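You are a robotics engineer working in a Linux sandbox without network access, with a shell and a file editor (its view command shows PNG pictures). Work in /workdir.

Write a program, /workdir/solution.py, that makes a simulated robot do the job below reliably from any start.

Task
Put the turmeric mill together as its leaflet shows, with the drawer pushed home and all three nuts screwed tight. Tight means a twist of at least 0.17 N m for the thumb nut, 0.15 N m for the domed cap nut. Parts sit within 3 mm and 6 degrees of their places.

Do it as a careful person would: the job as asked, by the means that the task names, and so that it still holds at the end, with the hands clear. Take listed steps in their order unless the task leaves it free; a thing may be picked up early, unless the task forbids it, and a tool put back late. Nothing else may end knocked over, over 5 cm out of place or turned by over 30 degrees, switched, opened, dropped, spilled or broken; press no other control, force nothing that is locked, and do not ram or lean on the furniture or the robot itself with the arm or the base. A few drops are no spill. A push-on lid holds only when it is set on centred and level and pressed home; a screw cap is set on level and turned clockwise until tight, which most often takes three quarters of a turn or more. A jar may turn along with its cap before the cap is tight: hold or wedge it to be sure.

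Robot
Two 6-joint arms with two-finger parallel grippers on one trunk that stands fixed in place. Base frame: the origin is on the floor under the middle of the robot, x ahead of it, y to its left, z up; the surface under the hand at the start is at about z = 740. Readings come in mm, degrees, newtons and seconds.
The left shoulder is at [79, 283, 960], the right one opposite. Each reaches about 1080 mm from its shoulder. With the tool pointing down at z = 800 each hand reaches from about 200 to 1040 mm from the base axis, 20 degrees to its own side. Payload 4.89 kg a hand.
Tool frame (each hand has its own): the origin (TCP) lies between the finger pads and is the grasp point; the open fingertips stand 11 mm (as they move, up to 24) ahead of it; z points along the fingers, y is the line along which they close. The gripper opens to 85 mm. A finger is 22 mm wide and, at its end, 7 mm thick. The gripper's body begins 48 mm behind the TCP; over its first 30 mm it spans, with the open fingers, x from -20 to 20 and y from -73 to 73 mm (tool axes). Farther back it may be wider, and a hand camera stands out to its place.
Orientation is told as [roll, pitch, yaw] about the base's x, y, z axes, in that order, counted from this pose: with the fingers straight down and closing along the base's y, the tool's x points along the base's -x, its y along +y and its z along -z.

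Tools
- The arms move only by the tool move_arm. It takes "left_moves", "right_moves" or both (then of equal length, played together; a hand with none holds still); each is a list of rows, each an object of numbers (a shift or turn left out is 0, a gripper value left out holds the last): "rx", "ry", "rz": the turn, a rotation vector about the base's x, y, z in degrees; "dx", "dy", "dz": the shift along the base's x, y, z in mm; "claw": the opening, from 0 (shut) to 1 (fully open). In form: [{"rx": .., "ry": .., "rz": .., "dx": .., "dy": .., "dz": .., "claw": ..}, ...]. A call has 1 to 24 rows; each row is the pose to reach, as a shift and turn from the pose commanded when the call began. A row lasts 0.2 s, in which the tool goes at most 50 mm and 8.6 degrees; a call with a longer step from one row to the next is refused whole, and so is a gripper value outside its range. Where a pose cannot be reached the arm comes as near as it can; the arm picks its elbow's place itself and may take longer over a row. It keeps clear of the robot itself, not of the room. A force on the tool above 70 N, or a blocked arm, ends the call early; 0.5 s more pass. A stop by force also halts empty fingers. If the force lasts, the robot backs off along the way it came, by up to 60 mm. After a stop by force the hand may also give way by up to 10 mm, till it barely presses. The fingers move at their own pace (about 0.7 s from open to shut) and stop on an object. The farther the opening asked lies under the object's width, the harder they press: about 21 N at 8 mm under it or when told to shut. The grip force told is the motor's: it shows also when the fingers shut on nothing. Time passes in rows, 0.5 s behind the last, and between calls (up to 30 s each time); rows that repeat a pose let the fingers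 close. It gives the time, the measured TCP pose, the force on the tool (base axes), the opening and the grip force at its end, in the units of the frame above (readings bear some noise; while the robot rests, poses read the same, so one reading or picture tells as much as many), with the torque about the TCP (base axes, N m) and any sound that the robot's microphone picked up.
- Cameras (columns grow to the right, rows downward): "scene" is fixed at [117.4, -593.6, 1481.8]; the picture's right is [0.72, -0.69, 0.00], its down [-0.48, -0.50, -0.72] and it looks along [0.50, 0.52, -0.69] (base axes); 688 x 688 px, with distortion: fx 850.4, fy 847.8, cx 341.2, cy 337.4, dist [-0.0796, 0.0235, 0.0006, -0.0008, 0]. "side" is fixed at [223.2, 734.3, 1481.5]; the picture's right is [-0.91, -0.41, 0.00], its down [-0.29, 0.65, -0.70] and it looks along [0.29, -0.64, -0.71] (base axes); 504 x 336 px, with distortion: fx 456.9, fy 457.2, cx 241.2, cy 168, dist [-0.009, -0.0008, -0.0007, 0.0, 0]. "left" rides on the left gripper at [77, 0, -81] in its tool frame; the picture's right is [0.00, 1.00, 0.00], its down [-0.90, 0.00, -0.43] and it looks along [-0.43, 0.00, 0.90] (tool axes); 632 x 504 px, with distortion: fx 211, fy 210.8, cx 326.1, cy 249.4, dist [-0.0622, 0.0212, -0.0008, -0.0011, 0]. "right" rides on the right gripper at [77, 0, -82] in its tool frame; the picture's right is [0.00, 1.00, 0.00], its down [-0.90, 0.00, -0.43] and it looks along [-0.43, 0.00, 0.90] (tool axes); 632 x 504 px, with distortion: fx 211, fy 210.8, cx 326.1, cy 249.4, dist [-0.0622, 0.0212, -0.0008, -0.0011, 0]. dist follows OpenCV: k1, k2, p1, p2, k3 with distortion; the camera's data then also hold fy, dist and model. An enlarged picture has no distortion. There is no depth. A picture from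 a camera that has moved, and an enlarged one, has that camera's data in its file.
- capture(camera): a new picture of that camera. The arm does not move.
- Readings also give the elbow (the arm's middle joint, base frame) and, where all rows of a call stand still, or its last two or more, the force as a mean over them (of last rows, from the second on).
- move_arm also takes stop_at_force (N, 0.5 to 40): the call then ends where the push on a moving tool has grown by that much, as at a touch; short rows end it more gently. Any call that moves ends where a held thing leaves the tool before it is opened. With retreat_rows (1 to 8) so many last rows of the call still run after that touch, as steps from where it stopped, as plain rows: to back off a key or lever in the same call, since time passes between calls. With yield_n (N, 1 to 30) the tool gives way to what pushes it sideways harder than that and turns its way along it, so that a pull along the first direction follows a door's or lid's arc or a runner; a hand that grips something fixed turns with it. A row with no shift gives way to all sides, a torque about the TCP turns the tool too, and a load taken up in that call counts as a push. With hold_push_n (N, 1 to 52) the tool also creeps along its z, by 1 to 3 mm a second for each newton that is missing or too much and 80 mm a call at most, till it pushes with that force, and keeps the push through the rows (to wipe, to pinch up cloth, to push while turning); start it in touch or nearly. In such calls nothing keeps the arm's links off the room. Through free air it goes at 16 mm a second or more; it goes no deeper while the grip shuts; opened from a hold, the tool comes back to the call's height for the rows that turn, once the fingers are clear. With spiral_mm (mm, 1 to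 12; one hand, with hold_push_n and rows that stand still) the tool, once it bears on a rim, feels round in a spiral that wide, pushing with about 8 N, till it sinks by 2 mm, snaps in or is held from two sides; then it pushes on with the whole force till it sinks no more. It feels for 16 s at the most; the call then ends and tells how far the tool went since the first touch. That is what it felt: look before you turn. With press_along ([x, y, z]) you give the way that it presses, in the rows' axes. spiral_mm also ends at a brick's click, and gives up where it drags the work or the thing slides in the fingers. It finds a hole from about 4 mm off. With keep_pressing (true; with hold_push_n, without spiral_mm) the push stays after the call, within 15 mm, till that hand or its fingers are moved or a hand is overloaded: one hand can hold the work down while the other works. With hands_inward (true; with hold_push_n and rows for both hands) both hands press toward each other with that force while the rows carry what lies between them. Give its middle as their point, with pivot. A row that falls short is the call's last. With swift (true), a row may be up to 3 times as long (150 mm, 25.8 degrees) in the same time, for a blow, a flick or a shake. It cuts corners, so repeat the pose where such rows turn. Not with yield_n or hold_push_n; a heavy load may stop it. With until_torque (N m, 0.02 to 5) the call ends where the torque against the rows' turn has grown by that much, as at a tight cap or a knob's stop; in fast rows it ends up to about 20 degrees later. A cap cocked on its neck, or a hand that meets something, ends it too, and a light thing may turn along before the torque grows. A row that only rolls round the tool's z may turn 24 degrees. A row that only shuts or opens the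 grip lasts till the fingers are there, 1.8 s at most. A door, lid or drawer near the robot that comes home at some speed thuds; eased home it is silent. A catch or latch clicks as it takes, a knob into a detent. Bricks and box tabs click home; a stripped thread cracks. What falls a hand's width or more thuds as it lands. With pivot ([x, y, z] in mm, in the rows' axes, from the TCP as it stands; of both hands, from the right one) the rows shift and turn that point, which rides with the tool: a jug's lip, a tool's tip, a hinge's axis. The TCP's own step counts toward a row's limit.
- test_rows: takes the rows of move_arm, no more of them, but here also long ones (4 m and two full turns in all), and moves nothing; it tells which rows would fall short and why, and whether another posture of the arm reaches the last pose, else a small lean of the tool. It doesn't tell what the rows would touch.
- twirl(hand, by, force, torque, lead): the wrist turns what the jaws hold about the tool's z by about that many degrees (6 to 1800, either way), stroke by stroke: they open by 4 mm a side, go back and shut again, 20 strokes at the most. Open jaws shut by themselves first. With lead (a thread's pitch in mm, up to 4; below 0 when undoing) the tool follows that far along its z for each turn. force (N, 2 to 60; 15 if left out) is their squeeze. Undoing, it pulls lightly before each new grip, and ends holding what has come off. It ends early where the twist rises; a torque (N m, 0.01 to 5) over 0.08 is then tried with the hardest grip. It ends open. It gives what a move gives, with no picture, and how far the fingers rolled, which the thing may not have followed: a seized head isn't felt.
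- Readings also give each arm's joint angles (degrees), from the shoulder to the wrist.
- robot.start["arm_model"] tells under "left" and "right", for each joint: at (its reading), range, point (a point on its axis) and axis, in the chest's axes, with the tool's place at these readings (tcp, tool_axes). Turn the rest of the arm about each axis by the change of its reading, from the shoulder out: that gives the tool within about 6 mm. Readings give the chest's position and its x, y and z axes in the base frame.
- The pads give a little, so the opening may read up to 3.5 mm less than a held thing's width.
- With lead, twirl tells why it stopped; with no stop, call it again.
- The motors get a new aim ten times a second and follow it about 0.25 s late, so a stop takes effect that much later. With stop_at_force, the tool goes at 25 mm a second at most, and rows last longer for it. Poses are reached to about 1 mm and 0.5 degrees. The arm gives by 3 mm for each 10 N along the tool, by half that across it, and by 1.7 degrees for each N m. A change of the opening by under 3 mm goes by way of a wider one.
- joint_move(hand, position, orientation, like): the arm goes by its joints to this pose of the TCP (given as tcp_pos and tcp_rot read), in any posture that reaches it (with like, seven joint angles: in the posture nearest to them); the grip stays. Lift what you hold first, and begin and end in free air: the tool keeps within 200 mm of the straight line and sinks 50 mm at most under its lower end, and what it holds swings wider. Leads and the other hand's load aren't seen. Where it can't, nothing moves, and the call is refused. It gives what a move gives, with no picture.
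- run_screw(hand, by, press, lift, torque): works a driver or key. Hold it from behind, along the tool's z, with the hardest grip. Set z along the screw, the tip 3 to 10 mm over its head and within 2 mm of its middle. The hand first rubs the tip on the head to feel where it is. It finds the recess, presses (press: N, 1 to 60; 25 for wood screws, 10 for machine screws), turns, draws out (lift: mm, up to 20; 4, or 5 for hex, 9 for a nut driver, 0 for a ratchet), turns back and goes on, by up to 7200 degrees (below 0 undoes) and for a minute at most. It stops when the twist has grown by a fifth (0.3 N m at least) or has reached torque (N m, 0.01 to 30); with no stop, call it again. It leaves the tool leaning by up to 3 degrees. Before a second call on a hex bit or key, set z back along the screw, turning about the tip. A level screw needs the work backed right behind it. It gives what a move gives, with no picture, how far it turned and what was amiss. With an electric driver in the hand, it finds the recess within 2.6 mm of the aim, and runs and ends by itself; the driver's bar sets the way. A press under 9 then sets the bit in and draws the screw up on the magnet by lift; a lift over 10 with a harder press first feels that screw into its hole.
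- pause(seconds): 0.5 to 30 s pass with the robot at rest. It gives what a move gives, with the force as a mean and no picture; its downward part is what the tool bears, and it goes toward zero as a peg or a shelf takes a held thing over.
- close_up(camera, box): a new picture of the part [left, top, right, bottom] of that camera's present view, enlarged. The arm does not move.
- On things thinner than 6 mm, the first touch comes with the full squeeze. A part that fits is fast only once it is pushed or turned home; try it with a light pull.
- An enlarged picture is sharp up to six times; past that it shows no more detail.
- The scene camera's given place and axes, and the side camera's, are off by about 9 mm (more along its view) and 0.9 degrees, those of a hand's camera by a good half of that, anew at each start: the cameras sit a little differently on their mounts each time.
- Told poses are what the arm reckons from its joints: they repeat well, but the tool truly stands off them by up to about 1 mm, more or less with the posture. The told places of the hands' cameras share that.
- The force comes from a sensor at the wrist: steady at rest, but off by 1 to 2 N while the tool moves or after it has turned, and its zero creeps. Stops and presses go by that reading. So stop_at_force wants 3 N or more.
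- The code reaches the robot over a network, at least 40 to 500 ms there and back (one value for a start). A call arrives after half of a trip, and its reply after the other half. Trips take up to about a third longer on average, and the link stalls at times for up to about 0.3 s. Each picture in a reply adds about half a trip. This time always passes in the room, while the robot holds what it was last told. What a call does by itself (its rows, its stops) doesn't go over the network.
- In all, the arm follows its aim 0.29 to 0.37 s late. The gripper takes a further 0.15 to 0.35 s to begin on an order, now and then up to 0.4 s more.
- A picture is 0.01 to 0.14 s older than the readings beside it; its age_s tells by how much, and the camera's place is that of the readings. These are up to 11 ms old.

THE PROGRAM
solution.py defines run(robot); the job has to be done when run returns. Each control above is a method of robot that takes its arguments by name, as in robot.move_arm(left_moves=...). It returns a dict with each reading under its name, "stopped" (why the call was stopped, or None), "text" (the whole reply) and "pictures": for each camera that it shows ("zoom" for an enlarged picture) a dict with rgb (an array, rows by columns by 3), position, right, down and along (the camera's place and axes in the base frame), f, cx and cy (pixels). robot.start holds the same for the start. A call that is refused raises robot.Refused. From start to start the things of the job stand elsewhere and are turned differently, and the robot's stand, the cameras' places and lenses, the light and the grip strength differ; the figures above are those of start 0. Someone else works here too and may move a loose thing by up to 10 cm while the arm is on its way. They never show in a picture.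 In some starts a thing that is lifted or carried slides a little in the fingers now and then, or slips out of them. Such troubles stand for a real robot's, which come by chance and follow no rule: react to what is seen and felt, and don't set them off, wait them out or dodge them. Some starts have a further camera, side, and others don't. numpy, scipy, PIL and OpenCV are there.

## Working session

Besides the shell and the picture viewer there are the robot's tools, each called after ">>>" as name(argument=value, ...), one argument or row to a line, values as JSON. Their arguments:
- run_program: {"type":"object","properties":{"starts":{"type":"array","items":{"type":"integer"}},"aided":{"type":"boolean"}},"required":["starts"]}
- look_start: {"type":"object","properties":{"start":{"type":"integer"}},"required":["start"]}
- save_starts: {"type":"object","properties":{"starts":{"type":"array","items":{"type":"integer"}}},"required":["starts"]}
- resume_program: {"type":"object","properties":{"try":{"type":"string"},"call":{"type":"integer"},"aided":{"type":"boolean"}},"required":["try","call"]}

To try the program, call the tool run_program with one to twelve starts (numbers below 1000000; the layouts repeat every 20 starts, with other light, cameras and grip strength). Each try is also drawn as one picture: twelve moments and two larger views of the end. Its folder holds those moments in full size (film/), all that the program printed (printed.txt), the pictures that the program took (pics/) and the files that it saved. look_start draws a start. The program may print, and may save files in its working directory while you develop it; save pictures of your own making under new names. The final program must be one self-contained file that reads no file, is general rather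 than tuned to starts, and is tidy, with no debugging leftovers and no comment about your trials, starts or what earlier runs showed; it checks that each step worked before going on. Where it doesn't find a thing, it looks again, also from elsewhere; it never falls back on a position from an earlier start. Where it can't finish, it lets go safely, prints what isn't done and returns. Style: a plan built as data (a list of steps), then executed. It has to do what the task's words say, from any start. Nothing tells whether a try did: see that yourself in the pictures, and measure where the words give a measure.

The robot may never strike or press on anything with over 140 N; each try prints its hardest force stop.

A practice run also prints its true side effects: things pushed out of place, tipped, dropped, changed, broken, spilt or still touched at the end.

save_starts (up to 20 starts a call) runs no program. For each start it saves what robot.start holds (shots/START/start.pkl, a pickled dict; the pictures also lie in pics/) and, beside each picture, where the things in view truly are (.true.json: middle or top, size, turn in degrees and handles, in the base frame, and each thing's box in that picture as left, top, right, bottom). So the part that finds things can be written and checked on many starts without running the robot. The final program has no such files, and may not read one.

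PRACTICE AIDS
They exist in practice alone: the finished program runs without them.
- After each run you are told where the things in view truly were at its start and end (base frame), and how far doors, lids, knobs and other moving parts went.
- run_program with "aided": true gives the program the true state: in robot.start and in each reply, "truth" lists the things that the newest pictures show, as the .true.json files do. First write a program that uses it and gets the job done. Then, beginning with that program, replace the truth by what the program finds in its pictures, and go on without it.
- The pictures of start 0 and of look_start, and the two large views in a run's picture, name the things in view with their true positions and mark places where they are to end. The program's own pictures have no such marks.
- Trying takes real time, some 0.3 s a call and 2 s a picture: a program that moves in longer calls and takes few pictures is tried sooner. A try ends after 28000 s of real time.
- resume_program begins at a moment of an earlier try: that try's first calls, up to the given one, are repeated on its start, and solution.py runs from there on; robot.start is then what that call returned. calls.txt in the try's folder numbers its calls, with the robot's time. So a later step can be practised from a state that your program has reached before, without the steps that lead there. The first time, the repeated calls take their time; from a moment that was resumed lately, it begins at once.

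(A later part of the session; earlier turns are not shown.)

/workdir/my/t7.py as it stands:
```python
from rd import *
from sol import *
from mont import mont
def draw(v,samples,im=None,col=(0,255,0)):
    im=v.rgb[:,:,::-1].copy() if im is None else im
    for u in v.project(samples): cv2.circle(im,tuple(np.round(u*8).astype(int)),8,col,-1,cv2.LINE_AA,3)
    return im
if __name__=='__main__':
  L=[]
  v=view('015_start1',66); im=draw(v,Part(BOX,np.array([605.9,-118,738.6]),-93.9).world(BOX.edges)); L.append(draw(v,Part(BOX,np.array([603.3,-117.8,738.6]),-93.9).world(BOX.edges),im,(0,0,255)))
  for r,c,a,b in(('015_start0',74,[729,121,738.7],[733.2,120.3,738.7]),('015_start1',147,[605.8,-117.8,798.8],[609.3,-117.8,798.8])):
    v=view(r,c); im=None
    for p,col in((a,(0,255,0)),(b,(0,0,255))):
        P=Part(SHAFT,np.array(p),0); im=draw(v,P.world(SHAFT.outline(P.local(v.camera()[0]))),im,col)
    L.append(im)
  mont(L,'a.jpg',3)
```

```bash
cd /workdir/my; cat debug_tail.py mkresume.py lg.sh strokes.py rd.py t10.py ed.py build.py; ls /workdir /workdir/runs
```

```text
# ======================================================================= DEBUG (not in the final file)
import pickle as _pk, sys as _sys, time as _time, io as _io, base64 as _b64, traceback as _tb
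_LOG = open('log.txt', 'w'); _D = dict(n=0, truth={}, views=[], stop=None, resume=None, clock=0, inner=0, step='')
_NAMES = {'box': 'mill box', 'drawer': 'mill drawer', 'hopper': 'mill hopper', 'lid': 'hopper lid', 'collar': 'grind collar', 'crank': 'mill crank', 'cap nut': 'domed cap nut'}
def _log(*a):
    print(*a, file=_LOG, flush=True)
def _r(v, k=1):
    return np.round(np.asarray(v, float), k).tolist()
def _where():
    f, out = _sys._getframe(2), []
    while f:
        if f.f_code.co_name not in ('call', 'attempt', '_attempt', 'run', '_run', '<module>', '<genexpr>', 'wrapped') and 'Pose' in f.f_globals:
            out.append(f.f_code.co_name)
        f = f.f_back
    return '<'.join(out[:4])
class _Proxy:
    def __init__(s, robot):
        s._r, s.start, s.Refused = robot, robot.start, robot.Refused
    def __getattr__(s, name):
        def wrapped(**kw):
            where = _where()
            try:
                r = getattr(s._r, name)(**kw)
            except s.Refused as e:
                _log('REFUSED', name, where, e); raise
            _D['n'] += 1; _D['clock'] = r.get('clock', _D['clock'])
            if 'truth' in r:
                fresh = {}
                for t in r['truth']: fresh.setdefault(t['name'], []).append(t)
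                _D['truth'].update(fresh); _D['fresh'] = fresh
            hands = [h for h in ('left', 'right') if h + '_moves' in kw or kw.get('hand') == h] or (['left', 'right'] if name == 'pause' else [])
            if name == 'close_up' or name == 'capture':
                _log(_D['n'], name, kw, where)
            for h in hands:
                rows = kw.get(h + '_moves', [])
                extra = [l[:110] for l in r['text'].split('\n') if not l.startswith(('left_', 'right_', 'clock', 'chest', 'left j', 'right j'))]
                _log(_D['n'], r['clock'], h[0], where, len(rows), {k: v for k, v in kw.items() if not k.endswith('moves')} or '', r[h + '_tcp_pos'], r[h + '_tcp_rot'], 'F', r[h + '_contact_force'], 'T', r[h + '_ft_torque'], 'w', r[h + '_width'], r[h + '_gripper_force'], 'STOP' if r['stopped'] else '', extra or '')
                arm = _D.get('job') and _D['job'].arms[h == 'right']
                if arm and arm.hold and 'truth' in r:
                    e = _truth(arm.hold.part_at(Pose(np.array(r[h + '_tcp_pos']), r[h + '_tcp_rot'][2])))
                    if e: _log('      held', e)
            return r
        return wrapped
def _truth(part):
    ts = _D.get('fresh', {}).get(_NAMES.get(part.shape.name, part.shape.name))
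    if not ts: return ''
    def foot(t):
        p = at_height(t['centre'], t['foot_top_z'][0]) - (38.5 * heading(t['yaw']) if part.shape is CRANK else 0)
        return p, t
    p, t = min(map(foot, ts), key=lambda o: gap(o[0], part.place))
    dy = wrap(part.yaw - t['yaw'] - 45 * (part.shape is HOPPER), part.shape.period) if part.shape.period else 0
    return f"ERR {_r(part.place - p)} yaw {dy:.1f} tilt {t['tilt']}"
def _wrap(name, show):
    inner = globals()[name]
    def wrapped(*a, **k):
        _D['inner'] += 1
        try: out = inner(*a, **k)
        finally: _D['inner'] -= 1
        if not _D['inner']: _log('   ', name, show(a, out))
        return out
    globals()[name] = wrapped
def _part(p):
    return 'None' if p is None else f'{p.shape.name} {_r(p.place)} yaw {p.yaw:.1f} score {p.score:.2f} {_truth(p)}'
def _keep(view, what):
    _D['views'].append((view.number, {k: v for k, v in vars(view).items() if k in ('focal', 'middle', 'tool', 'tcp', 'opening')}, view.mount.copy(), what))
_wrap('measure', lambda a, o: (_keep(a[0], (a[1].shape.name, a[1].place.copy(), a[1].yaw, _where())), f'{_part(o)} moved {_r(o.place - a[1].place)} {o.yaw - a[1].yaw:.1f}')[1])
_wrap('find_part', lambda a, o: a[1].name + ' -> ' + _part(o))
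_wrap('find_box', lambda a, o: _part(o))
_wrap('calibrate', lambda a, o: f'{_r(o[0], 2)} {_part(o[1])}')
_wrap('opening_contrast', lambda a, o: f'{a[1].yaw:.0f} {o:.2f} {_truth(a[1])}')
_view = Arm.view
def _v(self, window):
    v = _view(self, window); v.number = _D['n']; _keep(v, (self.name, _D.get('fresh'))); return v
Arm.view = _v
def _constants():
    named = {k: v for k, v in globals().items() if isinstance(v, Shape)}
    for i, step in enumerate(PLAN):
        for j, a in enumerate(step[2:]):
            named[f'{step[0]}/{j}'] = a
            if hasattr(a, 'seat'): named[f'{step[0]}/{j}s'] = a.seat
    return named
def _dump(job):
    names = {id(v): k for k, v in _constants().items()}
    class P(_pk.Pickler):
        def persistent_id(s, o):
            if isinstance(o, _Proxy): return 'robot'
            if isinstance(o, View) or (isinstance(o, dict) and ('rgb' in o or 'pictures' in o)): return 'none'
            if isinstance(o, type) and o.__module__ == __name__: return 'class ' + o.__name__
            return names.get(id(o))
    b = _io.BytesIO(); P(b).dump(job); return b.getvalue()
def _load(data, robot):
    named = _constants()
    class U(_pk.Unpickler):
        def persistent_load(s, k):
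            return robot if k == 'robot' else None if k == 'none' else globals()[k[6:]] if k.startswith('class ') else named[k]
    return U(_io.BytesIO(data)).load()
_attempt0 = attempt
class _End(BaseException): pass
def _attempt(job, name, *a):
    _D['job'] = job
    if name == _D['stop']: raise _End()
    _log(f'### {name} @call {_D["n"]} clock {_D["clock"]} cpu {_time.process_time():.0f}')
    try: open(f'state_{_D["n"]}_{name.replace(" ", "_")}.pkl', 'wb').write(_dump(job))
    except Exception as e: _log('no state', repr(e))
    try: return _attempt0(job, name, *a)
    finally: _pk.dump(_D['views'], open('views.pkl', 'wb'))
attempt = _attempt
_print = print
def print(*a, **k):
    if 'file' not in k: _print('!!!', _D['n'], *a, file=_LOG, flush=True); a = (_D['n'],) + a
    _print(*a, **k)
_run, _Job = run, Job
def run(robot):
    global Job, PLAN
    robot = _Proxy(robot)
    if _D['resume']:
        _D['n'], name, data, lens = _D['resume']
        job = _load(_b64.b64decode(data), robot)
        readings = dict(robot.start)
        for arm in job.arms:
            arm.readings = {**readings} if arm is job.arms[0] else job.arms[0].readings
            arm.lens = dict(lens[arm.name], rgb=np.zeros((504, 632, 3)))
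        job.views = []
        k = [s[0] for s in PLAN].index(name)
        _keepc = _constants(); globals()['_constants'] = lambda: _keepc
        PLAN = PLAN[k:]
        Job = lambda robot: job
        if 'left_tcp_pos' not in readings: job.arms[0].call('pause', seconds=0.5)
    try: _run(robot)
    except _End: print('ended early')
    except Exception:
        _log(_tb.format_exc()); print(_tb.format_exc()[-500:])
    _log('END clock', _D['clock'], 'cpu', _time.process_time())
"""python3 mkresume.py RUN 'step words' [extra.py] -> builds solution.py for resume_program; prints call number"""
import sys,glob,base64,json,os,re
run,words=sys.argv[1:3]
f=[f for f in glob.glob(f'/workdir/runs/{run}/state_*.pkl') if words.replace(' ','_') in f][0]
n,name=re.match(r'state_(\d+)_(.*)\.pkl',os.path.basename(f)).groups()
lens={h:dict(f=211,cx=326.1,cy=249.4) for h in('left','right')}
st=run.split('start')[1]
for h in lens:
    for d in sorted(glob.glob(f'/workdir/runs/*_start{st}')):
        if os.path.exists(f'{d}/pics/000_{h}.json'):
            j=json.load(open(f'{d}/pics/000_{h}.json')); lens[h]={k:j[k] for k in('f','cx','cy')}; break
s=f"\n_D['resume']=({n},{name.replace('_',' ')!r},{base64.b64encode(open(f,'rb').read()).decode()!r},{lens})\n"
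if len(sys.argv)>3: s+=open(sys.argv[3]).read()
open('/workdir/my/x_resume.py','w').write(s); os.system('python3 /workdir/my/build.py debug /workdir/my/x_resume.py'); print('try',run,'call',n)
#!/bin/bash
# lg.sh RUN from to : compact log
awk -v a=$2 -v b=$3 '{ if ($1 ~ /^[0-9]+$/) n=$1; if (n>=a && n<=b) print }' /workdir/runs/$1/log.txt | grep -v "^[0-9]* close_up" | sed -E "s/\['stopped in row ([0-9]+)[^:]*: (the [a-z]+).*/r\1 \2/; s/\{'stop_at_force': ([0-9.]+)\}/sf\1/; s/\{'until_torque': ([0-9.]+)\}/ut\1/; s/, /,/g; s/  +/ /g; s/(<[a-z_]+<[a-z_]+)<[a-z_]+/\1/" | cut -c1-${4:-200}
import re,sys
for run in sys.argv[1:]:
    print('==',run); out=[]
    for l in open(f'/workdir/runs/{run}/log.txt'):
        if l.startswith('###') and ('screw' in l or 'point' in l): print(' '.join(out)); out=[]; print(l.strip()[4:50])
        m=re.match(r"(\d+) ([\d.]+) [lr] (roll|open|shut|move)\S*(?:tighten|point_cr|turn)\S* (\d+) (\{.*?\})? ?(\[.*?\]) (\[.*?\]) F (\[.*?\]) T (\[.*?\]) w (\S+) (\S+) (STOP)?",l)
        if m:
            n,t,kind,rows,kw,p,r,F,T,w,g,st=m.groups(); kw=eval(kw) if kw else {}
            if float(w)<28: out.append(f"[{kw.get('until_torque',0):.2f}:{eval(r)[2]:.0f}{'!' if st else ''} {eval(T)[2]:.2f}]")
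            elif kind in('roll','open'): out.append(f"{eval(T)[2]:.2f}")
        if l.startswith('!!!'): out.append('TROUBLE')
    print(' '.join(out))
"""run data: pic(run,call) -> path; view(run,call) -> View; CLI: python3 rd.py [-wN] out cols run:call,call ..."""
import glob,pickle,sys,re,cv2,numpy as np,functools
@functools.cache
def table(run):
    d=f'/workdir/runs/{run}'
    calls=[int(l.split()[0]) for l in open(d+'/log.txt') if re.match(r'\d+ close_up',l)]
    files=sorted(glob.glob(d+'/pics/*_zoom.png'),key=lambda f:int(f.split('/')[-1].split('_')[0]))
    return dict(zip(calls[::-1],files[::-1]))
def pic(run,call): return table(run)[call]
@functools.cache
def records(run): return pickle.load(open(f'/workdir/runs/{run}/views.pkl','rb'))
def view(run,call,rgb=True):
    import sol
    R=[r for r in records(run) if r[0]==call]; v=sol.View.__new__(sol.View); v.__dict__.update(R[0][1]); v.hand,v.truth=R[0][3]
    v.mount=[r[2] for r in records(run) if r[3][0]==v.hand][-1].copy(); v.guesses=[r[3] for r in R[1:]]
    if rgb: v.rgb=cv2.imread(pic(run,call))[:,:,::-1].copy()
    return v
if __name__=='__main__':
    from mont import mont
    a=sys.argv[1:]; w=480
    if a[0].startswith('-w'): w=int(a[0][2:]); a=a[1:]
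    L=[]
    for s in a[2:]:
        r,c=s.split(':')
        for k in c.split(','):
            im=cv2.imread(pic(r,int(k))); cv2.putText(im,f'{r}:{k}',(4,20),0,0.7,(255,0,0),2); L.append(im)
    mont(L,a[0],int(a[1]),w=w,h=int(w*504/632))
from t9 import *
L=[]
for s in sys.argv[1:]:
    run,cs=s.split(':')
    for c in cs.split(','):
        v=view(run,int(c))
        for name,place,yaw,where in v.guesses[:1]:
            m=v.unhidden(); p=measure(v,Part(SHP[name],place,yaw),m,8 if 'pick' in where else 4)
            im=v.rgb[:,:,::-1].copy(); im[m==0]=(im[m==0]*.6+[80,0,0]).astype(np.uint8)
            g=Part(SHP[name],place,yaw); im=draw(v,g.world(g.shape.outline(g.local(v.camera()[0]))),im,(0,0,255))
            im=draw(v,p.world(p.shape.outline(p.local(v.camera()[0]))),im); cv2.putText(im,f'{run}:{c} {p.score:.2f}',(4,20),0,0.7,(255,0,0),2); L.append(im)
mont(L,'a.jpg',3)
import glob
def sub(old,new,count=1):
    hits=[p for p in sorted(glob.glob('/workdir/my/src/*.py')) if old in open(p).read()]
    assert len(hits)==1,(len(hits),old)
    s=open(hits[0]).read(); assert count==0 or s.count(old)==count,(s.count(old),old)
    open(hits[0],'w').write(s.replace(old,new))
def between(a,b,new):
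    """replace from the start of a up to (not including) b"""
    hits=[p for p in sorted(glob.glob('/workdir/my/src/*.py')) if a in open(p).read()]
    assert len(hits)==1,(len(hits),a)
    s=open(hits[0]).read(); assert s.count(a)==1,a
    i=s.index(a); j=s.index(b,i+len(a)) if b else len(s)
    open(hits[0],'w').write(s[:i]+new+s[j:])
import glob,sys
s=''.join(open(f).read() for f in sorted(glob.glob('/workdir/my/src/*.py')))
open('/workdir/my/sol.py','w').write(s)
if len(sys.argv)>1:
    tail=open('/workdir/my/debug_tail.py').read() if sys.argv[1]=='debug' else ''
    if len(sys.argv)>2: tail+=open(sys.argv[2]).read()
    open('/workdir/solution.py','w').write(s+tail)
print(s.count('\n'),'lines')
/workdir:
my
pics
runs
shots
solution.py
start0

/workdir/runs:
002_start0
003_start0
004_start0
005_start0
006_start0
007_start0
008_start0
009_start0
010_start0
011_start0
012_start0
013_start0
014_start1
014_start10
014_start13
014_start15
014_start17
014_start18
014_start5
014_start8
015_start0
015_start1
015_start10
015_start15
016_start10
016_start13
016_start16
016_start2
016_start3
016_start6
```

```bash
cd /workdir; ls shots | head -30; ls shots/0 start0/pics; cat start0/pics/000_scene.true.json 2>/dev/null | head -100
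```

```text
0
1
10
11
12
13
14
15
16
17
18
19
2
3
4
5
6
7
8
9
shots/0:
pics
start.pkl

start0/pics:
000_left.json
000_left.png
000_right.json
000_right.png
000_scene.json
000_scene.png
000_side.json
000_side.png
```

View /workdir/start0/pics/000_scene.png

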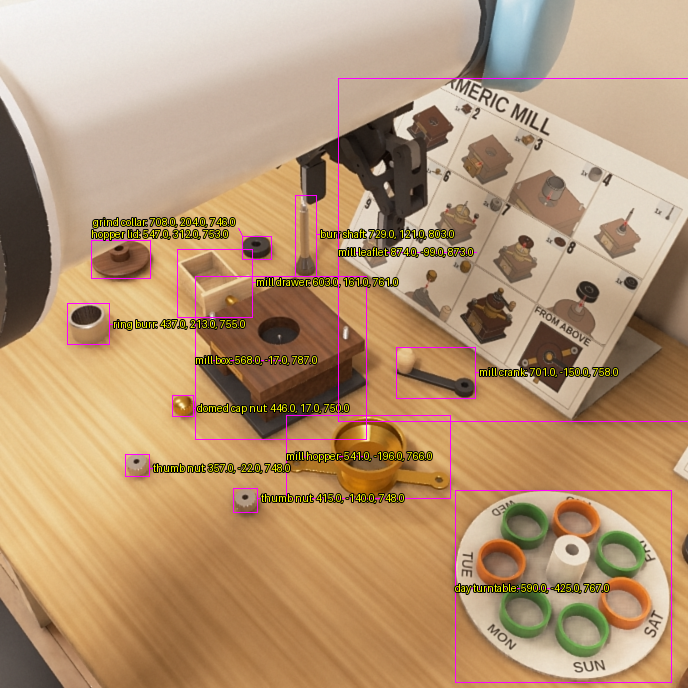

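```bash
cd /workdir/my; python3 strokes.py 016_start2 016_start6 016_start16; python3 rd.py a.jpg 3 016_start2:437 016_start6:436 016_start16:392; cat t9.py
```

```text
== 016_start2

screw the first thumb nut tight @call 116 cloc
[0.00:-2! 0.00] [0.08:-92 0.05] 0.01 [0.08:-92 0.06] 0.00 [0.08:-92 0.04] -0.02 [0.08:-87! 0.05] 0.01 [0.18:-69 0.06] -0.01 [0.08:-92 0.04] 0.01 [0.08:-92 0.05] 0.00 [0.08:-92 0.05] -0.01 [0.08:-92 0.02] 0.01 [0.08:-92 0.05] 0.00 [0.08:-92 0.05] -0.01 [0.08:-90! 0.03] 0.03 [0.18:-69 0.02] -0.03 [0.08:-92 0.05] -0.02 [0.08:-92! 0.05] 0.03 [0.18:-69 0.04] 0.02 [0.08:-92 0.04] -0.01 [0.08:-92 0.07] 0.00 [0.08:-92 0.06] 0.01 [0.08:-92 0.05] -0.01 [0.08:-88! 0.02] 0.02 [0.18:-69 0.05] 0.01 [0.08:-92 0.07] 0.01 [0.08:-92 0.04] 0.00 [0.08:-92 0.05] -0.01 [0.08:-29! -0.08] -0.02 [0.18:-6! -0.06] 0.01 [0.22:-6! -0.10] -0.03
screw the second thumb nut tight @call 191 clo
[0.00:178! 0.00] [0.08:88 0.04] -0.01 [0.08:88 0.03] 0.00 [0.08:88 0.04] 0.01 [0.08:88 0.05] -0.01 [0.08:88 0.04] 0.02 [0.08:88 0.04] 0.00 [0.08:88 0.05] 0.02 [0.08:88 0.03] 0.00 [0.08:88 0.04] 0.01 [0.08:88 0.04] 0.02 [0.08:88 0.05] -0.02 [0.08:88 0.04] 0.01 [0.08:88 0.03] 0.01 [0.08:88 0.02] 0.01 [0.08:88 0.04] -0.02 [0.08:88 0.05] 0.01 [0.08:88 0.04] 0.00 [0.08:88 0.03] -0.01 [0.08:88 0.04] 0.01 [0.08:88 0.04] 0.02 [0.08:88 0.03] -0.02 [0.08:88 0.05] 0.01 [0.08:88 0.06] 0.00 [0.08:88! -0.01] 0.00 [0.18:145! -0.16] 0.01 [0.22:173! -0.15] 0.00
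screw the cap nut tight @call 309 clock 694.4 
[0.00:134! -0.01] [0.08:-30! 0.07] 0.00 [0.16:68 0.01] 0.01 [0.08:-26! 0.05] 0.00 [0.16:67 0.04] 0.01 [0.08:-28! 0.01] -0.02 [0.16:68 0.05] 0.02 [0.08:-58! 0.05] 0.00 [0.16:67 0.04] 0.01 [0.08:16! 0.08] 0.01 [0.16:67 0.05] 0.00 [0.08:-6! 0.04] 0.02 [0.16:67 0.03] 0.01 TROUBLE 0.00 [0.08:-19! 0.12] 0.00 [0.16:69 0.05] 0.01 [0.08:-41! 0.07] 0.01 [0.16:67 0.03] 0.00 [0.08:-45! 0.05] 0.00 [0.16:67 0.00] 0.01 [0.08:-11! 0.03] 0.01 [0.16:68 0.02] -0.01 [0.08:15! 0.03] 0.00 [0.16:67 0.05] 0.03 [0.08:-52! 0.06] 0.01 [0.16:67 0.01] 0.01 TROUBLE -0.01 [0.08:-33! 0.03] 0.00 [0.16:67 0.03] -0.02 [0.08:-31! 0.06] 0.00 [0.16:68 0.02] 0.00 [0.08:-34! 0.06] 0.00 [0.16:67 0.03] -0.01 [0.08:-5! 0.03] 0.02 [0.16:67 0.02] 0.00 [0.08:-33! 0.04] 0.00 [0.16:67 0.03] 0.00 [0.08:-13! 0.03] -0.01 [0.16:67 0.06] 0.04 TROUBLE 0.00 [0.08:-61! 0.07] -0.01 [0.16:67 0.04] 0.00 [0.08:73! -0.01] 0.01 [0.16:92! -0.09] -0.01 [0.22:85! -0.03] 0.00
point the crank as the leaflet shows @call 432
0.03 TROUBLE TROUBLE TROUBLE TROUBLE TROUBLE
== 016_start6

screw the first thumb nut tight @call 115 cloc
[0.00:7! -0.01] [0.08:-83 0.06] 0.00 [0.08:-83 0.04] -0.02 [0.08:-83 0.07] 0.00 [0.08:-83 0.04] -0.02 [0.08:-83 0.06] 0.00 [0.08:-83 0.05] -0.02 [0.08:-83 0.02] 0.00 [0.08:-83! 0.06] 0.01 [0.18:-60 0.06] 0.01 [0.08:-83 0.05] 0.00 [0.08:-83 0.06] -0.01 [0.08:-83 0.05] -0.01 [0.08:-83 0.05] 0.00 [0.08:-83 0.03] -0.02 [0.08:-83 0.02] 0.01 [0.08:-83 0.05] -0.02 [0.08:-69! 0.03] 0.02 [0.18:-60 0.03] -0.02 [0.08:-83 0.04] 0.02 [0.08:-83 0.04] -0.02 [0.08:-83 0.04] 0.01 [0.08:-83 0.04] -0.01 [0.08:-83 0.02] 0.01 [0.08:-83 -0.01] -0.02 [0.08:-42! -0.03] 0.00 [0.18:-19! -0.12] 0.00 [0.22:-25! -0.13] 0.01
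screw the second thumb nut tight @call 185 clo
[0.00:-177! 0.00] [0.08:97 0.04] 0.00 [0.08:97 0.06] 0.01 [0.08:97 0.02] -0.01 [0.08:97 0.03] 0.00 [0.08:97 0.04] -0.02 [0.08:97 0.06] 0.01 [0.08:97 0.04] 0.00 [0.08:97 0.05] -0.01 [0.08:97 0.05] 0.00 [0.08:97 0.05] -0.01 [0.08:97 0.04] 0.01 [0.08:97 0.03] 0.00 [0.08:97 0.02] 0.01 [0.08:97 0.04] -0.01 [0.08:97 0.05] 0.00 [0.08:97 0.03] 0.00 [0.08:97 0.03] -0.01 [0.08:97 0.06] -0.01 [0.08:97 0.03] 0.01 [0.08:97 0.03] 0.02 [0.08:96 0.04] 0.00 [0.08:97 0.05] 0.01 [0.08:97 0.02] -0.02 [0.08:97 0.04] 0.02 [0.08:97 0.03] -0.03 [0.08:177! -0.12] 0.02 [0.18:172! -0.12] 0.00 [0.22:169! -0.11] 0.00
screw the cap nut tight @call 306 clock 753.7 
[0.00:138! -0.01] [0.08:-40! 0.03] 0.00 [0.16:71 0.04] -0.01 [0.08:-57! 0.06] 0.01 [0.16:71 0.03] -0.03 [0.08:-52! 0.08] 0.02 [0.16:71 0.03] 0.00 [0.08:-33! 0.04] 0.00 [0.16:71 0.04] -0.01 [0.08:-47! 0.09] 0.00 [0.16:71 0.02] -0.01 [0.08:-54! 0.05] 0.00 [0.16:71 0.03] 0.01 TROUBLE 0.01 [0.08:-77! 0.05] -0.01 [0.16:71 0.04] 0.02 [0.08:-55! 0.04] -0.03 [0.16:71 0.05] 0.01 [0.08:-46! 0.07] 0.01 [0.16:71 0.04] -0.01 [0.08:-72! 0.10] 0.02 [0.16:71 0.03] 0.00 [0.08:-17! 0.02] 0.02 [0.16:71 0.02] 0.00 [0.08:-56! 0.06] -0.01 [0.16:71 0.04] 0.03 TROUBLE 0.00 [0.08:-47! 0.03] -0.01 [0.16:71 0.04] 0.00 [0.08:-6! 0.07] 0.00 [0.16:72 0.02] 0.01 [0.08:-68! 0.05] 0.00 [0.16:71 0.03] 0.00 [0.08:-60! 0.07] 0.00 [0.16:71 0.03] -0.01 [0.08:-49! 0.06] 0.01 [0.16:71 0.01] -0.01 [0.08:-62! 0.06] 0.00 [0.16:71 0.06] 0.03 TROUBLE -0.01 [0.08:96! -0.05] 0.00 [0.16:92! -0.09] -0.01 [0.22:104! -0.14] 0.01
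point the crank as the leaflet shows @call 431
0.11 TROUBLE TROUBLE TROUBLE TROUBLE TROUBLE
== 016_start16

screw the first thumb nut tight @call 116 cloc
[0.00:-11! 0.01] [0.08:-101 -0.01] -0.01 [0.08:-102 -0.02] 0.00 [0.08:-101 -0.01] -0.01 [0.08:-101 0.00] 0.02 [0.08:-101 -0.01] -0.01 [0.08:-101 0.00] 0.00 [0.08:-101 -0.01] 0.00 [0.08:-102 0.00] 0.00 [0.08:-102 0.00] 0.00 [0.08:-102 0.00] -0.01 [0.08:-101 0.00] 0.00 [0.08:-101 -0.01] 0.01 [0.08:-102 -0.01] 0.00 [0.08:-101 -0.01] 0.00 [0.08:-101 -0.01] 0.00 [0.08:-101 -0.01] 0.00 [0.08:-102 0.00] 0.00 [0.08:-101 -0.01] 0.00 [0.08:-102 -0.02] 0.00 [0.08:-101 -0.02] -0.01 [0.08:-101 0.00] 0.02 [0.08:-102 -0.02] -0.01 [0.08:-102 -0.01] 0.00 [0.08:-97! -0.17] 0.00 [0.18:-17! -0.10] 0.01 [0.22:-16! -0.21] 0.02
screw the second thumb nut tight @call 182 clo
[0.00:169! 0.01] [0.08:79 0.00] 0.00 [0.08:79 0.00] 0.00 [0.08:79 0.00] -0.01 [0.08:79 0.00] 0.00 [0.08:79 0.02] -0.01 [0.08:79 0.00] 0.00 [0.08:78 0.02] -0.01 [0.08:78 0.01] 0.01 [0.08:79 0.00] 0.00 [0.08:79 0.01] 0.00 [0.08:79 0.00] 0.00 [0.08:79 0.01] 0.00 [0.08:79 0.01] 0.01 [0.08:79 0.00] -0.01 [0.08:78 0.00] 0.01 [0.08:79 -0.01] 0.00 [0.08:79 0.01] 0.00 [0.08:79 0.01] 0.01 [0.08:79 0.00] -0.01 [0.08:79 0.02] 0.00 [0.08:79 0.02] 0.02 [0.08:79 0.00] -0.02 [0.08:79 0.01] 0.02 [0.08:83! -0.14] -0.01 [0.18:164! -0.07] 0.01 [0.22:164! -0.22] 0.00
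screw the cap nut tight @call 297 clock 615.7 
[0.00:149! 0.01] [0.08:-81 -0.06] 0.00 [0.08:-81 -0.09] -0.02 [0.08:-81 -0.06] 0.00 [0.08:-81 -0.08] 0.00 [0.08:-81 -0.08] 0.00 [0.08:-81 -0.06] 0.00 [0.08:-81 -0.08] -0.01 [0.08:-81 -0.07] 0.00 [0.08:-81 -0.06] 0.00 [0.08:-81 -0.06] 0.00 [0.08:-81 -0.08] 0.00 [0.08:-81 -0.06] 0.01 [0.08:-81 -0.08] 0.00 [0.08:-81 -0.08] 0.00 [0.08:-81 -0.06] 0.00 [0.08:-81 -0.07] 0.00 [0.08:-81 -0.08] 0.00 [0.08:-81 -0.07] 0.01 [0.08:-81 -0.08] 0.00 [0.08:-81 -0.07] 0.01 [0.08:-81 -0.07] -0.10 TROUBLE 0.00 [0.08:-81 -0.07] 0.00 [0.08:-81 -0.08] 0.00 [0.08:-81 -0.08] 0.01 [0.08:-81 -0.07] 0.00 [0.08:-81 -0.06] 0.00 [0.08:-81 -0.08] 0.00 [0.08:-81 -0.10] -0.01 [0.08:-81 -0.07] 0.00 [0.08:-81 -0.07] -0.01 [0.08:-81 -0.08] 0.01 [0.08:-30! -0.15] -0.01 [0.16:151! -0.16] 0.00 [0.22:139! -0.08] 0.01
point the crank as the leaflet shows @call 387
0.00 TROUBLE TROUBLE TROUBLE TROUBLE TROUBLE
# replay all top-level measure calls of runs with the present code
from t7 import *
import sol
SHP={s.name:s for s in vars(sol).values() if isinstance(s,Shape)}
NM={'box': 'mill box', 'drawer': 'mill drawer', 'hopper': 'mill hopper', 'lid': 'hopper lid', 'collar': 'grind collar', 'crank': 'mill crank', 'cap nut': 'domed cap nut'}
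def tru(v,p):
    ts=(v.truth or {}).get(NM.get(p.shape.name,p.shape.name))
    if not ts: return None
    return min([at_height(t['centre'],t['foot_top_z'][0])-(38.5*heading(t['yaw']) if p.shape is CRANK else 0) for t in ts],key=lambda q:gap(q,p.place))
if __name__=='__main__':
  for run in sys.argv[2:]:
    for n in sorted({r[0] for r in records(run)}):
        v=view(run,n,False)
        for name,place,yaw,where in v.guesses:
            if name==sys.argv[1]:
                v=view(run,n); p=measure(v,Part(SHP[name],place+[0,0,.9],yaw),v.unhidden(),8 if 'pick' in where else 4); t=tru(v,p)
                print(run,n,where[:20],round(p.score,2),None if t is None else (p.place-t).round(1))
```

View /workdir/my/a.jpg

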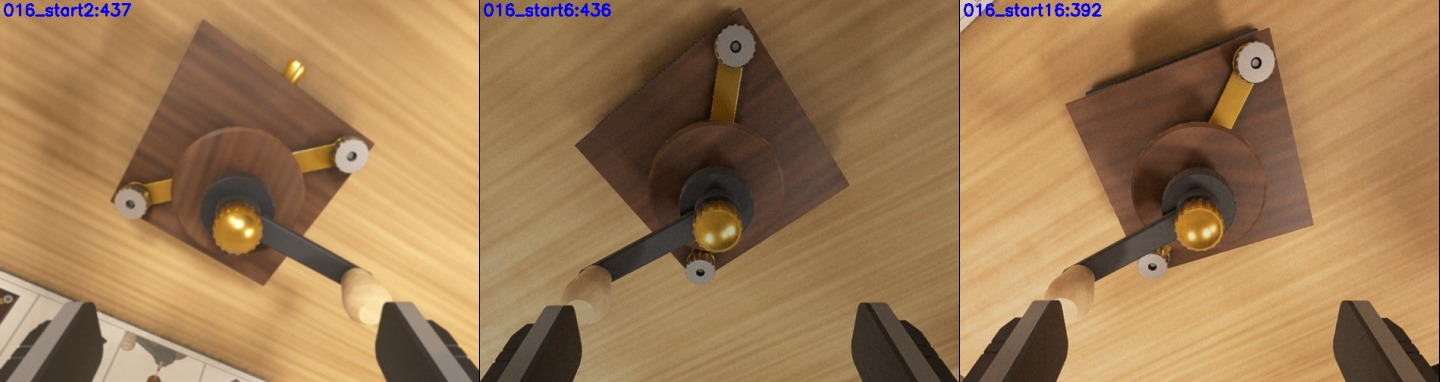

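```bash
cd /workdir/my; ls ../runs/016_start2 | head -40; ./lg.sh 016_start2 275 312 220; ./lg.sh 016_start2 428 445 220
```

```text
calls.txt
film
film.png
log.txt
pics
printed.txt
solution.py
state_0_find_the_box.pkl
state_10_calibrate_the_cameras.pkl
state_116_screw_the_first_thumb_nut_tight.pkl
state_191_screw_the_second_thumb_nut_tight.pkl
state_22_find_the_front_of_the_box.pkl
state_24_find_the_parts.pkl
state_24_slide_the_drawer_in.pkl
state_259_put_the_lid_on.pkl
state_276_put_the_collar_on.pkl
state_290_put_the_crank_on.pkl
state_309_screw_the_cap_nut_tight.pkl
state_432_point_the_crank_as_the_leaflet_shows.pkl
state_451_take_the_hands_clear.pkl
state_66_push_the_drawer_home.pkl
state_72_set_the_ring_burr_in.pkl
state_85_stand_the_burr_shaft_in_it.pkl
state_99_set_the_hopper_on_its_studs.pkl
views.pkl
275 618.8 l move<check<fit 3 [650.3,-72.9,956.1] [0.1,0.1,-2.3] F [-0.5,-0.8,-0.8] T [0.11,-0.07,0.0] w 44.8 0.0 
 measure lid [650.6,-72.8,863.0] yaw -2.3 score 0.76 ERR [0.6,0.2,0.0] yaw 0.0 tilt 0 moved [1.1,-0.1,0.0] -0.0
### put the collar on @call 276 clock 618.8 cpu 25
277 620.6 l move<travel<pick 2 [650.2,-72.8,964.2] [0.1,0.1,-2.3] F [-0.3,-0.6,-1.2] T [0.09,-0.06,-0.01] w 44.8 0.0 
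278 623.6 l move<travel<pick 11 [801.9,109.1,840.0] [-0.2,-0.1,-0.3] F [0.0,-1.1,-0.1] T [0.16,-0.01,0.01] w 55.7 0.0 
 measure collar [802.3,108.2,740.0] yaw -0.0 score 0.97 ERR [0.3,0.2,0.0] yaw 0.0 tilt 0 moved [0.3,-1.4,0.0] -0.0
280 625.2 l move<pick<fetch 2 [802.3,108.1,840.3] [-0.2,-0.1,-0.3] F [0.2,-1.1,-0.2] T [0.16,0.02,-0.02] w 55.7 0.1 
281 629.0 l move<pick<fetch 15 sf5 [802.2,107.7,765.6] [-0.2,-0.1,0.2] F [-0.6,-0.3,-0.3] T [0.04,-0.07,0.03] w 55.7 0.1 
282 631.3 l shut<pick<fetch 1 [802.2,107.7,765.7] [-0.2,-0.1,0.2] F [-0.4,0.4,-0.5] T [-0.06,-0.04,0.01] w 39.7 24.7 
283 635.2 l move<travel<insert 15 [648.7,-73.5,961.7] [-0.4,0.0,-2.3] F [-0.3,0.7,-0.2] T [-0.1,-0.04,0.01] w 39.7 23.4 
 held ERR [-0.2,-0.5,0.1] yaw 0.0 tilt 0
 measure collar [648.3,-73.6,936.1] yaw -2.3 score 0.90 ERR [-0.7,-0.6,0.1] yaw 0.0 tilt 0 moved [-0.5,-0.1,0.0] -0.0
 measure box [649.2,-73.3,740.0] yaw -92.3 score 0.83 ERR [0.2,-0.3,0.0] yaw -0.3 tilt 0 moved [-0.1,-0.4,0.0] 0.0
285 636.8 l move<travel<insert 2 [648.8,-73.5,961.7] [0.1,-0.2,-2.3] F [-0.3,0.5,-0.1] T [-0.06,-0.04,0.02] w 39.7 24.6 
 held ERR [-0.6,-0.6,0.1] yaw 0.0 tilt 0
286 642.5 l move<insert<fit 24 sf5.0 [649.2,-73.1,915.3] [0.0,-0.2,-2.3] F [-0.2,0.3,1.0] T [-0.01,0.03,0.0] w 39.7 24.4 
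 held ERR [-0.2,-0.2,0.7] yaw 0.0 tilt 0
287 644.0 l move<insert<fit 1 sf5.0 [649.2,-73.1,915.3] [0.0,-0.2,-2.3] F [0.2,0.1,0.7] T [-0.06,0.01,-0.01] w 39.7 25.1 STOP r1 the force
 held ERR [-0.2,-0.2,0.7] yaw 0.0 tilt 0
288 645.5 l open<let_go<fit 1 [649.2,-73.1,915.3] [0.1,-0.2,-2.3] F [0.2,0.0,0.2] T [0.0,0.03,-0.01] w 56.0 0.0 
289 646.9 l move<check<fit 3 [649.5,-73.1,970.4] [0.1,-0.2,-2.3] F [0.4,0.1,-0.1] T [-0.03,0.06,-0.05] w 56.0 0.1 
 measure collar [649.5,-72.7,889.0] yaw -2.3 score 0.86 ERR [0.5,0.3,0.0] yaw 0.0 tilt 0 moved [0.6,0.5,0.0] 0.0
### put the crank on @call 290 clock 646.9 cpu 26
291 652.0 l move<travel<park 19 [450.0,470.6,1039.9] [-0.2,0.1,0.0] F [0.1,0.1,0.7] T [-0.01,0.0,-0.02] w 55.7 0.1 
292 656.6 r move<travel<pick 19 [836.3,-200.8,841.5] [-0.1,-0.1,-112.5] F [-4.4,-6.8,1.1] T [0.9,-0.75,0.09] w 32.0 0.0 
 measure crank [845.2,-179.7,739.8] yaw 247.3 score 0.74 ERR [0.2,-0.2,-0.2] yaw 0.3 tilt 0 moved [-0.4,-0.6,0.0] 0.3
294 658.3 r move<pick<fetch 2 [836.1,-201.8,841.2] [-0.1,-0.1,-112.5] F [-4.3,-6.4,1.6] T [0.86,-0.72,0.1] w 32.0 0.1 
295 662.4 r move<pick<fetch 16 sf5 [836.2,-201.6,766.0] [-0.1,-0.1,-112.5] F [0.2,-0.1,-0.2] T [0.0,0.03,-0.01] w 32.0 0.1 
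296 664.0 r shut<pick<fetch 1 [836.2,-201.6,765.8] [-0.1,-0.1,-112.5] F [0.4,-0.4,-0.7] T [0.06,0.06,-0.01] w 14.1 25.0 
297 669.6 r move<travel<insert 24 [707.2,-96.3,968.5] [-0.1,-0.1,27.6] F [2.5,4.0,-1.5] T [-0.53,0.43,-0.08] w 14.1 25.3 
 held ERR [0.2,0.8,-0.7] yaw -0.4 tilt 0
298 672.7 r move<travel<insert 11 [649.2,-49.7,962.6] [-0.2,0.1,90.1] F [3.8,4.8,-1.8] T [-0.62,0.63,-0.12] w 14.1 24.9 
 held ERR [0.2,0.1,0.4] yaw 0.1 tilt 0
 measure crank [649.5,-73.6,936.4] yaw 449.5 score 0.65 ERR [0.5,-0.1,0.4] yaw -0.5 tilt 0 moved [0.3,-0.2,0.0] -0.5
 measure box [648.9,-72.9,739.8] yaw -92.2 score 0.78 ERR [-0.1,0.1,-0.2] yaw -0.2 tilt 0 moved [-0.3,0.4,0.0] 0.1
300 674.4 r move<travel<insert 2 [648.5,-49.2,962.6] [-0.2,0.2,90.6] F [3.8,4.6,-1.7] T [-0.62,0.62,-0.1] w 14.1 24.4 
 held ERR [1.0,0.4,0.4] yaw 0.1 tilt 0
301 679.0 r move<insert<fit_crank 18 sf3 [648.8,-49.0,929.2] [-0.2,0.2,90.6] F [-0.6,0.4,0.0] T [-0.09,-0.06,0.01] w 14.1 24.8 STOP r18 the force
 held ERR [-0.4,0.6,0.0] yaw -0.9 tilt 0
302 680.2 l move<travel<hand_over 2 [450.2,470.4,1049.4] [-0.2,0.1,0.0] F [0.8,-0.2,-0.1] T [0.01,0.1,-0.03] w 56.0 0.1 
303 684.7 l move<travel<hand_over 18 [649.2,119.9,996.9] [0.1,-59.9,-89.9] F [-1.9,-0.5,-0.2] T [0.04,-0.3,0.13] w 44.8 0.1 
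304 686.1 l move<hand_over<fit_crank 3 [649.0,58.9,962.3] [0.1,-59.9,-89.9] F [-2.5,-0.3,-0.3] T [0.02,-0.33,0.21] w 44.8 0.0 
305 689.0 l move<hand_over<fit_crank 10 sf6 [648.9,15.8,937.3] [0.1,-59.9,-89.9] F [0.1,-0.4,0.1] T [0.04,0.0,-0.01] w 44.8 0.0 
306 691.3 l shut<hand_over<fit_crank 1 [648.6,16.0,937.3] [0.0,-59.9,-89.9] F [-1.6,0.0,0.0] T [0.0,0.04,-0.02] w 23.7 25.2 
307 692.9 r open<let_go<hand_over 1 [648.8,-48.8,929.4] [0.1,0.0,91.0] F [0.2,0.5,-0.1] T [-0.05,0.05,0.02] w 32.3 0.1 
308 694.4 r move<check<hand_over 3 [648.5,-49.0,984.0] [0.1,0.0,91.0] F [-0.1,0.8,-0.8] T [-0.1,0.01,0.0] w 32.3 0.1 
 measure crank [649.3,-72.7,903.1] yaw 450.4 score 0.67 ERR [0.3,0.8,0.1] yaw 0.4 tilt 0 moved [-0.0,-0.1,0.0] 0.3
### screw the cap nut tight @call 309 clock 694.4 cpu 27
310 697.6 r move<travel<pick 10 [509.6,-172.8,842.7] [0.0,-0.2,90.0] F [0.2,0.4,0.4] T [-0.04,0.03,0.02] w 40.0 0.2 
 measure cap nut [508.6,-172.0,739.8] yaw 0.0 score 0.90 ERR [-0.4,1.0,-0.2] yaw 0.0 tilt 0 moved [-1.1,1.2,0.0] 0.0
312 699.2 r move<pick<fetch 2 [508.8,-172.4,842.8] [0.0,-0.3,90.0] F [0.9,1.0,0.2] T [-0.13,0.12,0.01] w 40.3 0.1 
428 1053.0 r move<turn<tighten 1 [648.5,-73.0,940.0] [0.1,-0.1,134.2] F [-0.2,-0.2,-0.3] T [0.04,0.0,0.02] w 32.6 0.0 
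429 1059.9 r roll<turn<tighten 24 ut0.22 [648.4,-73.0,939.7] [-0.2,0.0,85.3] F [-0.1,-0.3,0.5] T [0.05,-0.07,-0.03] w 23.0 25.0 STOP r19 the torque
430 1061.4 r open<tighten 1 [648.4,-73.0,939.7] [-0.2,0.0,85.5] F [0.1,-0.4,0.9] T [0.04,-0.04,0.0] w 33.6 0.0 
431 1062.8 r move<check<tighten 3 [648.4,-73.1,995.0] [-0.2,0.0,85.5] F [-0.4,-1.0,-0.5] T [0.12,-0.06,-0.01] w 33.6 0.0 
 measure cap nut [649.4,-72.6,912.8] yaw 0.0 score 0.86 ERR [1.4,0.4,-0.2] yaw 0.0 tilt 0 moved [0.6,0.7,0.0] 0.0
### point the crank as the leaflet shows @call 432 clock 1062.8 cpu 28
433 1064.5 l open<release_knob<point_crank 1 [647.9,16.0,936.7] [0.4,-59.9,-90.4] F [-0.6,-0.4,-0.3] T [-0.01,-0.08,0.03] w 45.1 0.1 
434 1066.2 l move<release_knob<point_crank 4 [647.4,120.2,996.6] [0.4,-59.9,-90.3] F [-0.8,-1.4,-1.0] T [-0.04,-0.08,0.07] w 45.1 0.1 
435 1071.0 l move<travel<park 20 [449.3,469.5,1039.8] [0.1,0.1,-0.2] F [1.8,-1.0,0.7] T [0.1,0.42,0.06] w 45.1 0.0 
436 1073.7 r move<travel<measure_crank 9 [648.5,-72.9,1009.7] [0.0,-0.1,30.2] F [-1.3,-1.5,0.1] T [0.15,-0.28,0.02] w 84.8 0.0 
 measure crank [652.4,-70.4,903.1] yaw 95.2 score 0.52 ERR [4.4,3.1,0.1] yaw 5.2 tilt 0 moved [1.3,-0.7,0.0] 2.0
!!! 437 Could not point the crank as the leaflet shows: the crank does not sit right.
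438 1075.2 r open<recover 1 [648.5,-72.9,1009.6] [0.1,-0.1,30.3] F [-1.7,-2.1,0.2] T [0.25,-0.33,0.02] w 84.8 0.1 
439 1076.5 r move<recover 2 [648.5,-72.9,1009.6] [0.1,-0.1,30.3] F [-1.6,-2.3,0.2] T [0.29,-0.3,0.01] w 84.8 0.0 
440 1077.7 r move<travel<measure_crank 2 [648.5,-72.9,1009.6] [0.1,-0.1,30.3] F [-1.7,-2.0,0.8] T [0.24,-0.33,0.0] w 84.8 0.1 
 measure crank [652.4,-70.4,903.1] yaw 95.1 score 0.51 ERR [4.4,3.1,0.1] yaw 5.1 tilt 0 moved [1.2,-0.8,0.0] 1.8
!!! 441 Could not point the crank as the leaflet shows: the crank does not sit right.
442 1079.3 r open<recover 1 [648.5,-72.9,1009.6] [0.1,-0.1,30.3] F [-1.5,-1.9,0.1] T [0.21,-0.29,0.01] w 84.8 0.0 
443 1080.5 r move<recover 2 [648.5,-72.9,1009.6] [0.1,-0.1,30.3] F [-1.7,-2.2,0.1] T [0.26,-0.32,0.01] w 84.8 0.1 
444 1081.8 r move<travel<measure_crank 2 [649.5,-73.4,1009.4] [0.1,-0.1,30.3] F [-1.8,-2.2,0.7] T [0.27,-0.32,0.0] w 84.8 0.0 
 measure crank [652.4,-70.4,903.1] yaw 95.2 score 0.47 ERR [4.4,3.1,0.1] yaw 5.2 tilt 0 moved [1.3,-0.8,0.0] 1.9
!!! 445 Could not point the crank as the leaflet shows: the crank does not sit right.
```

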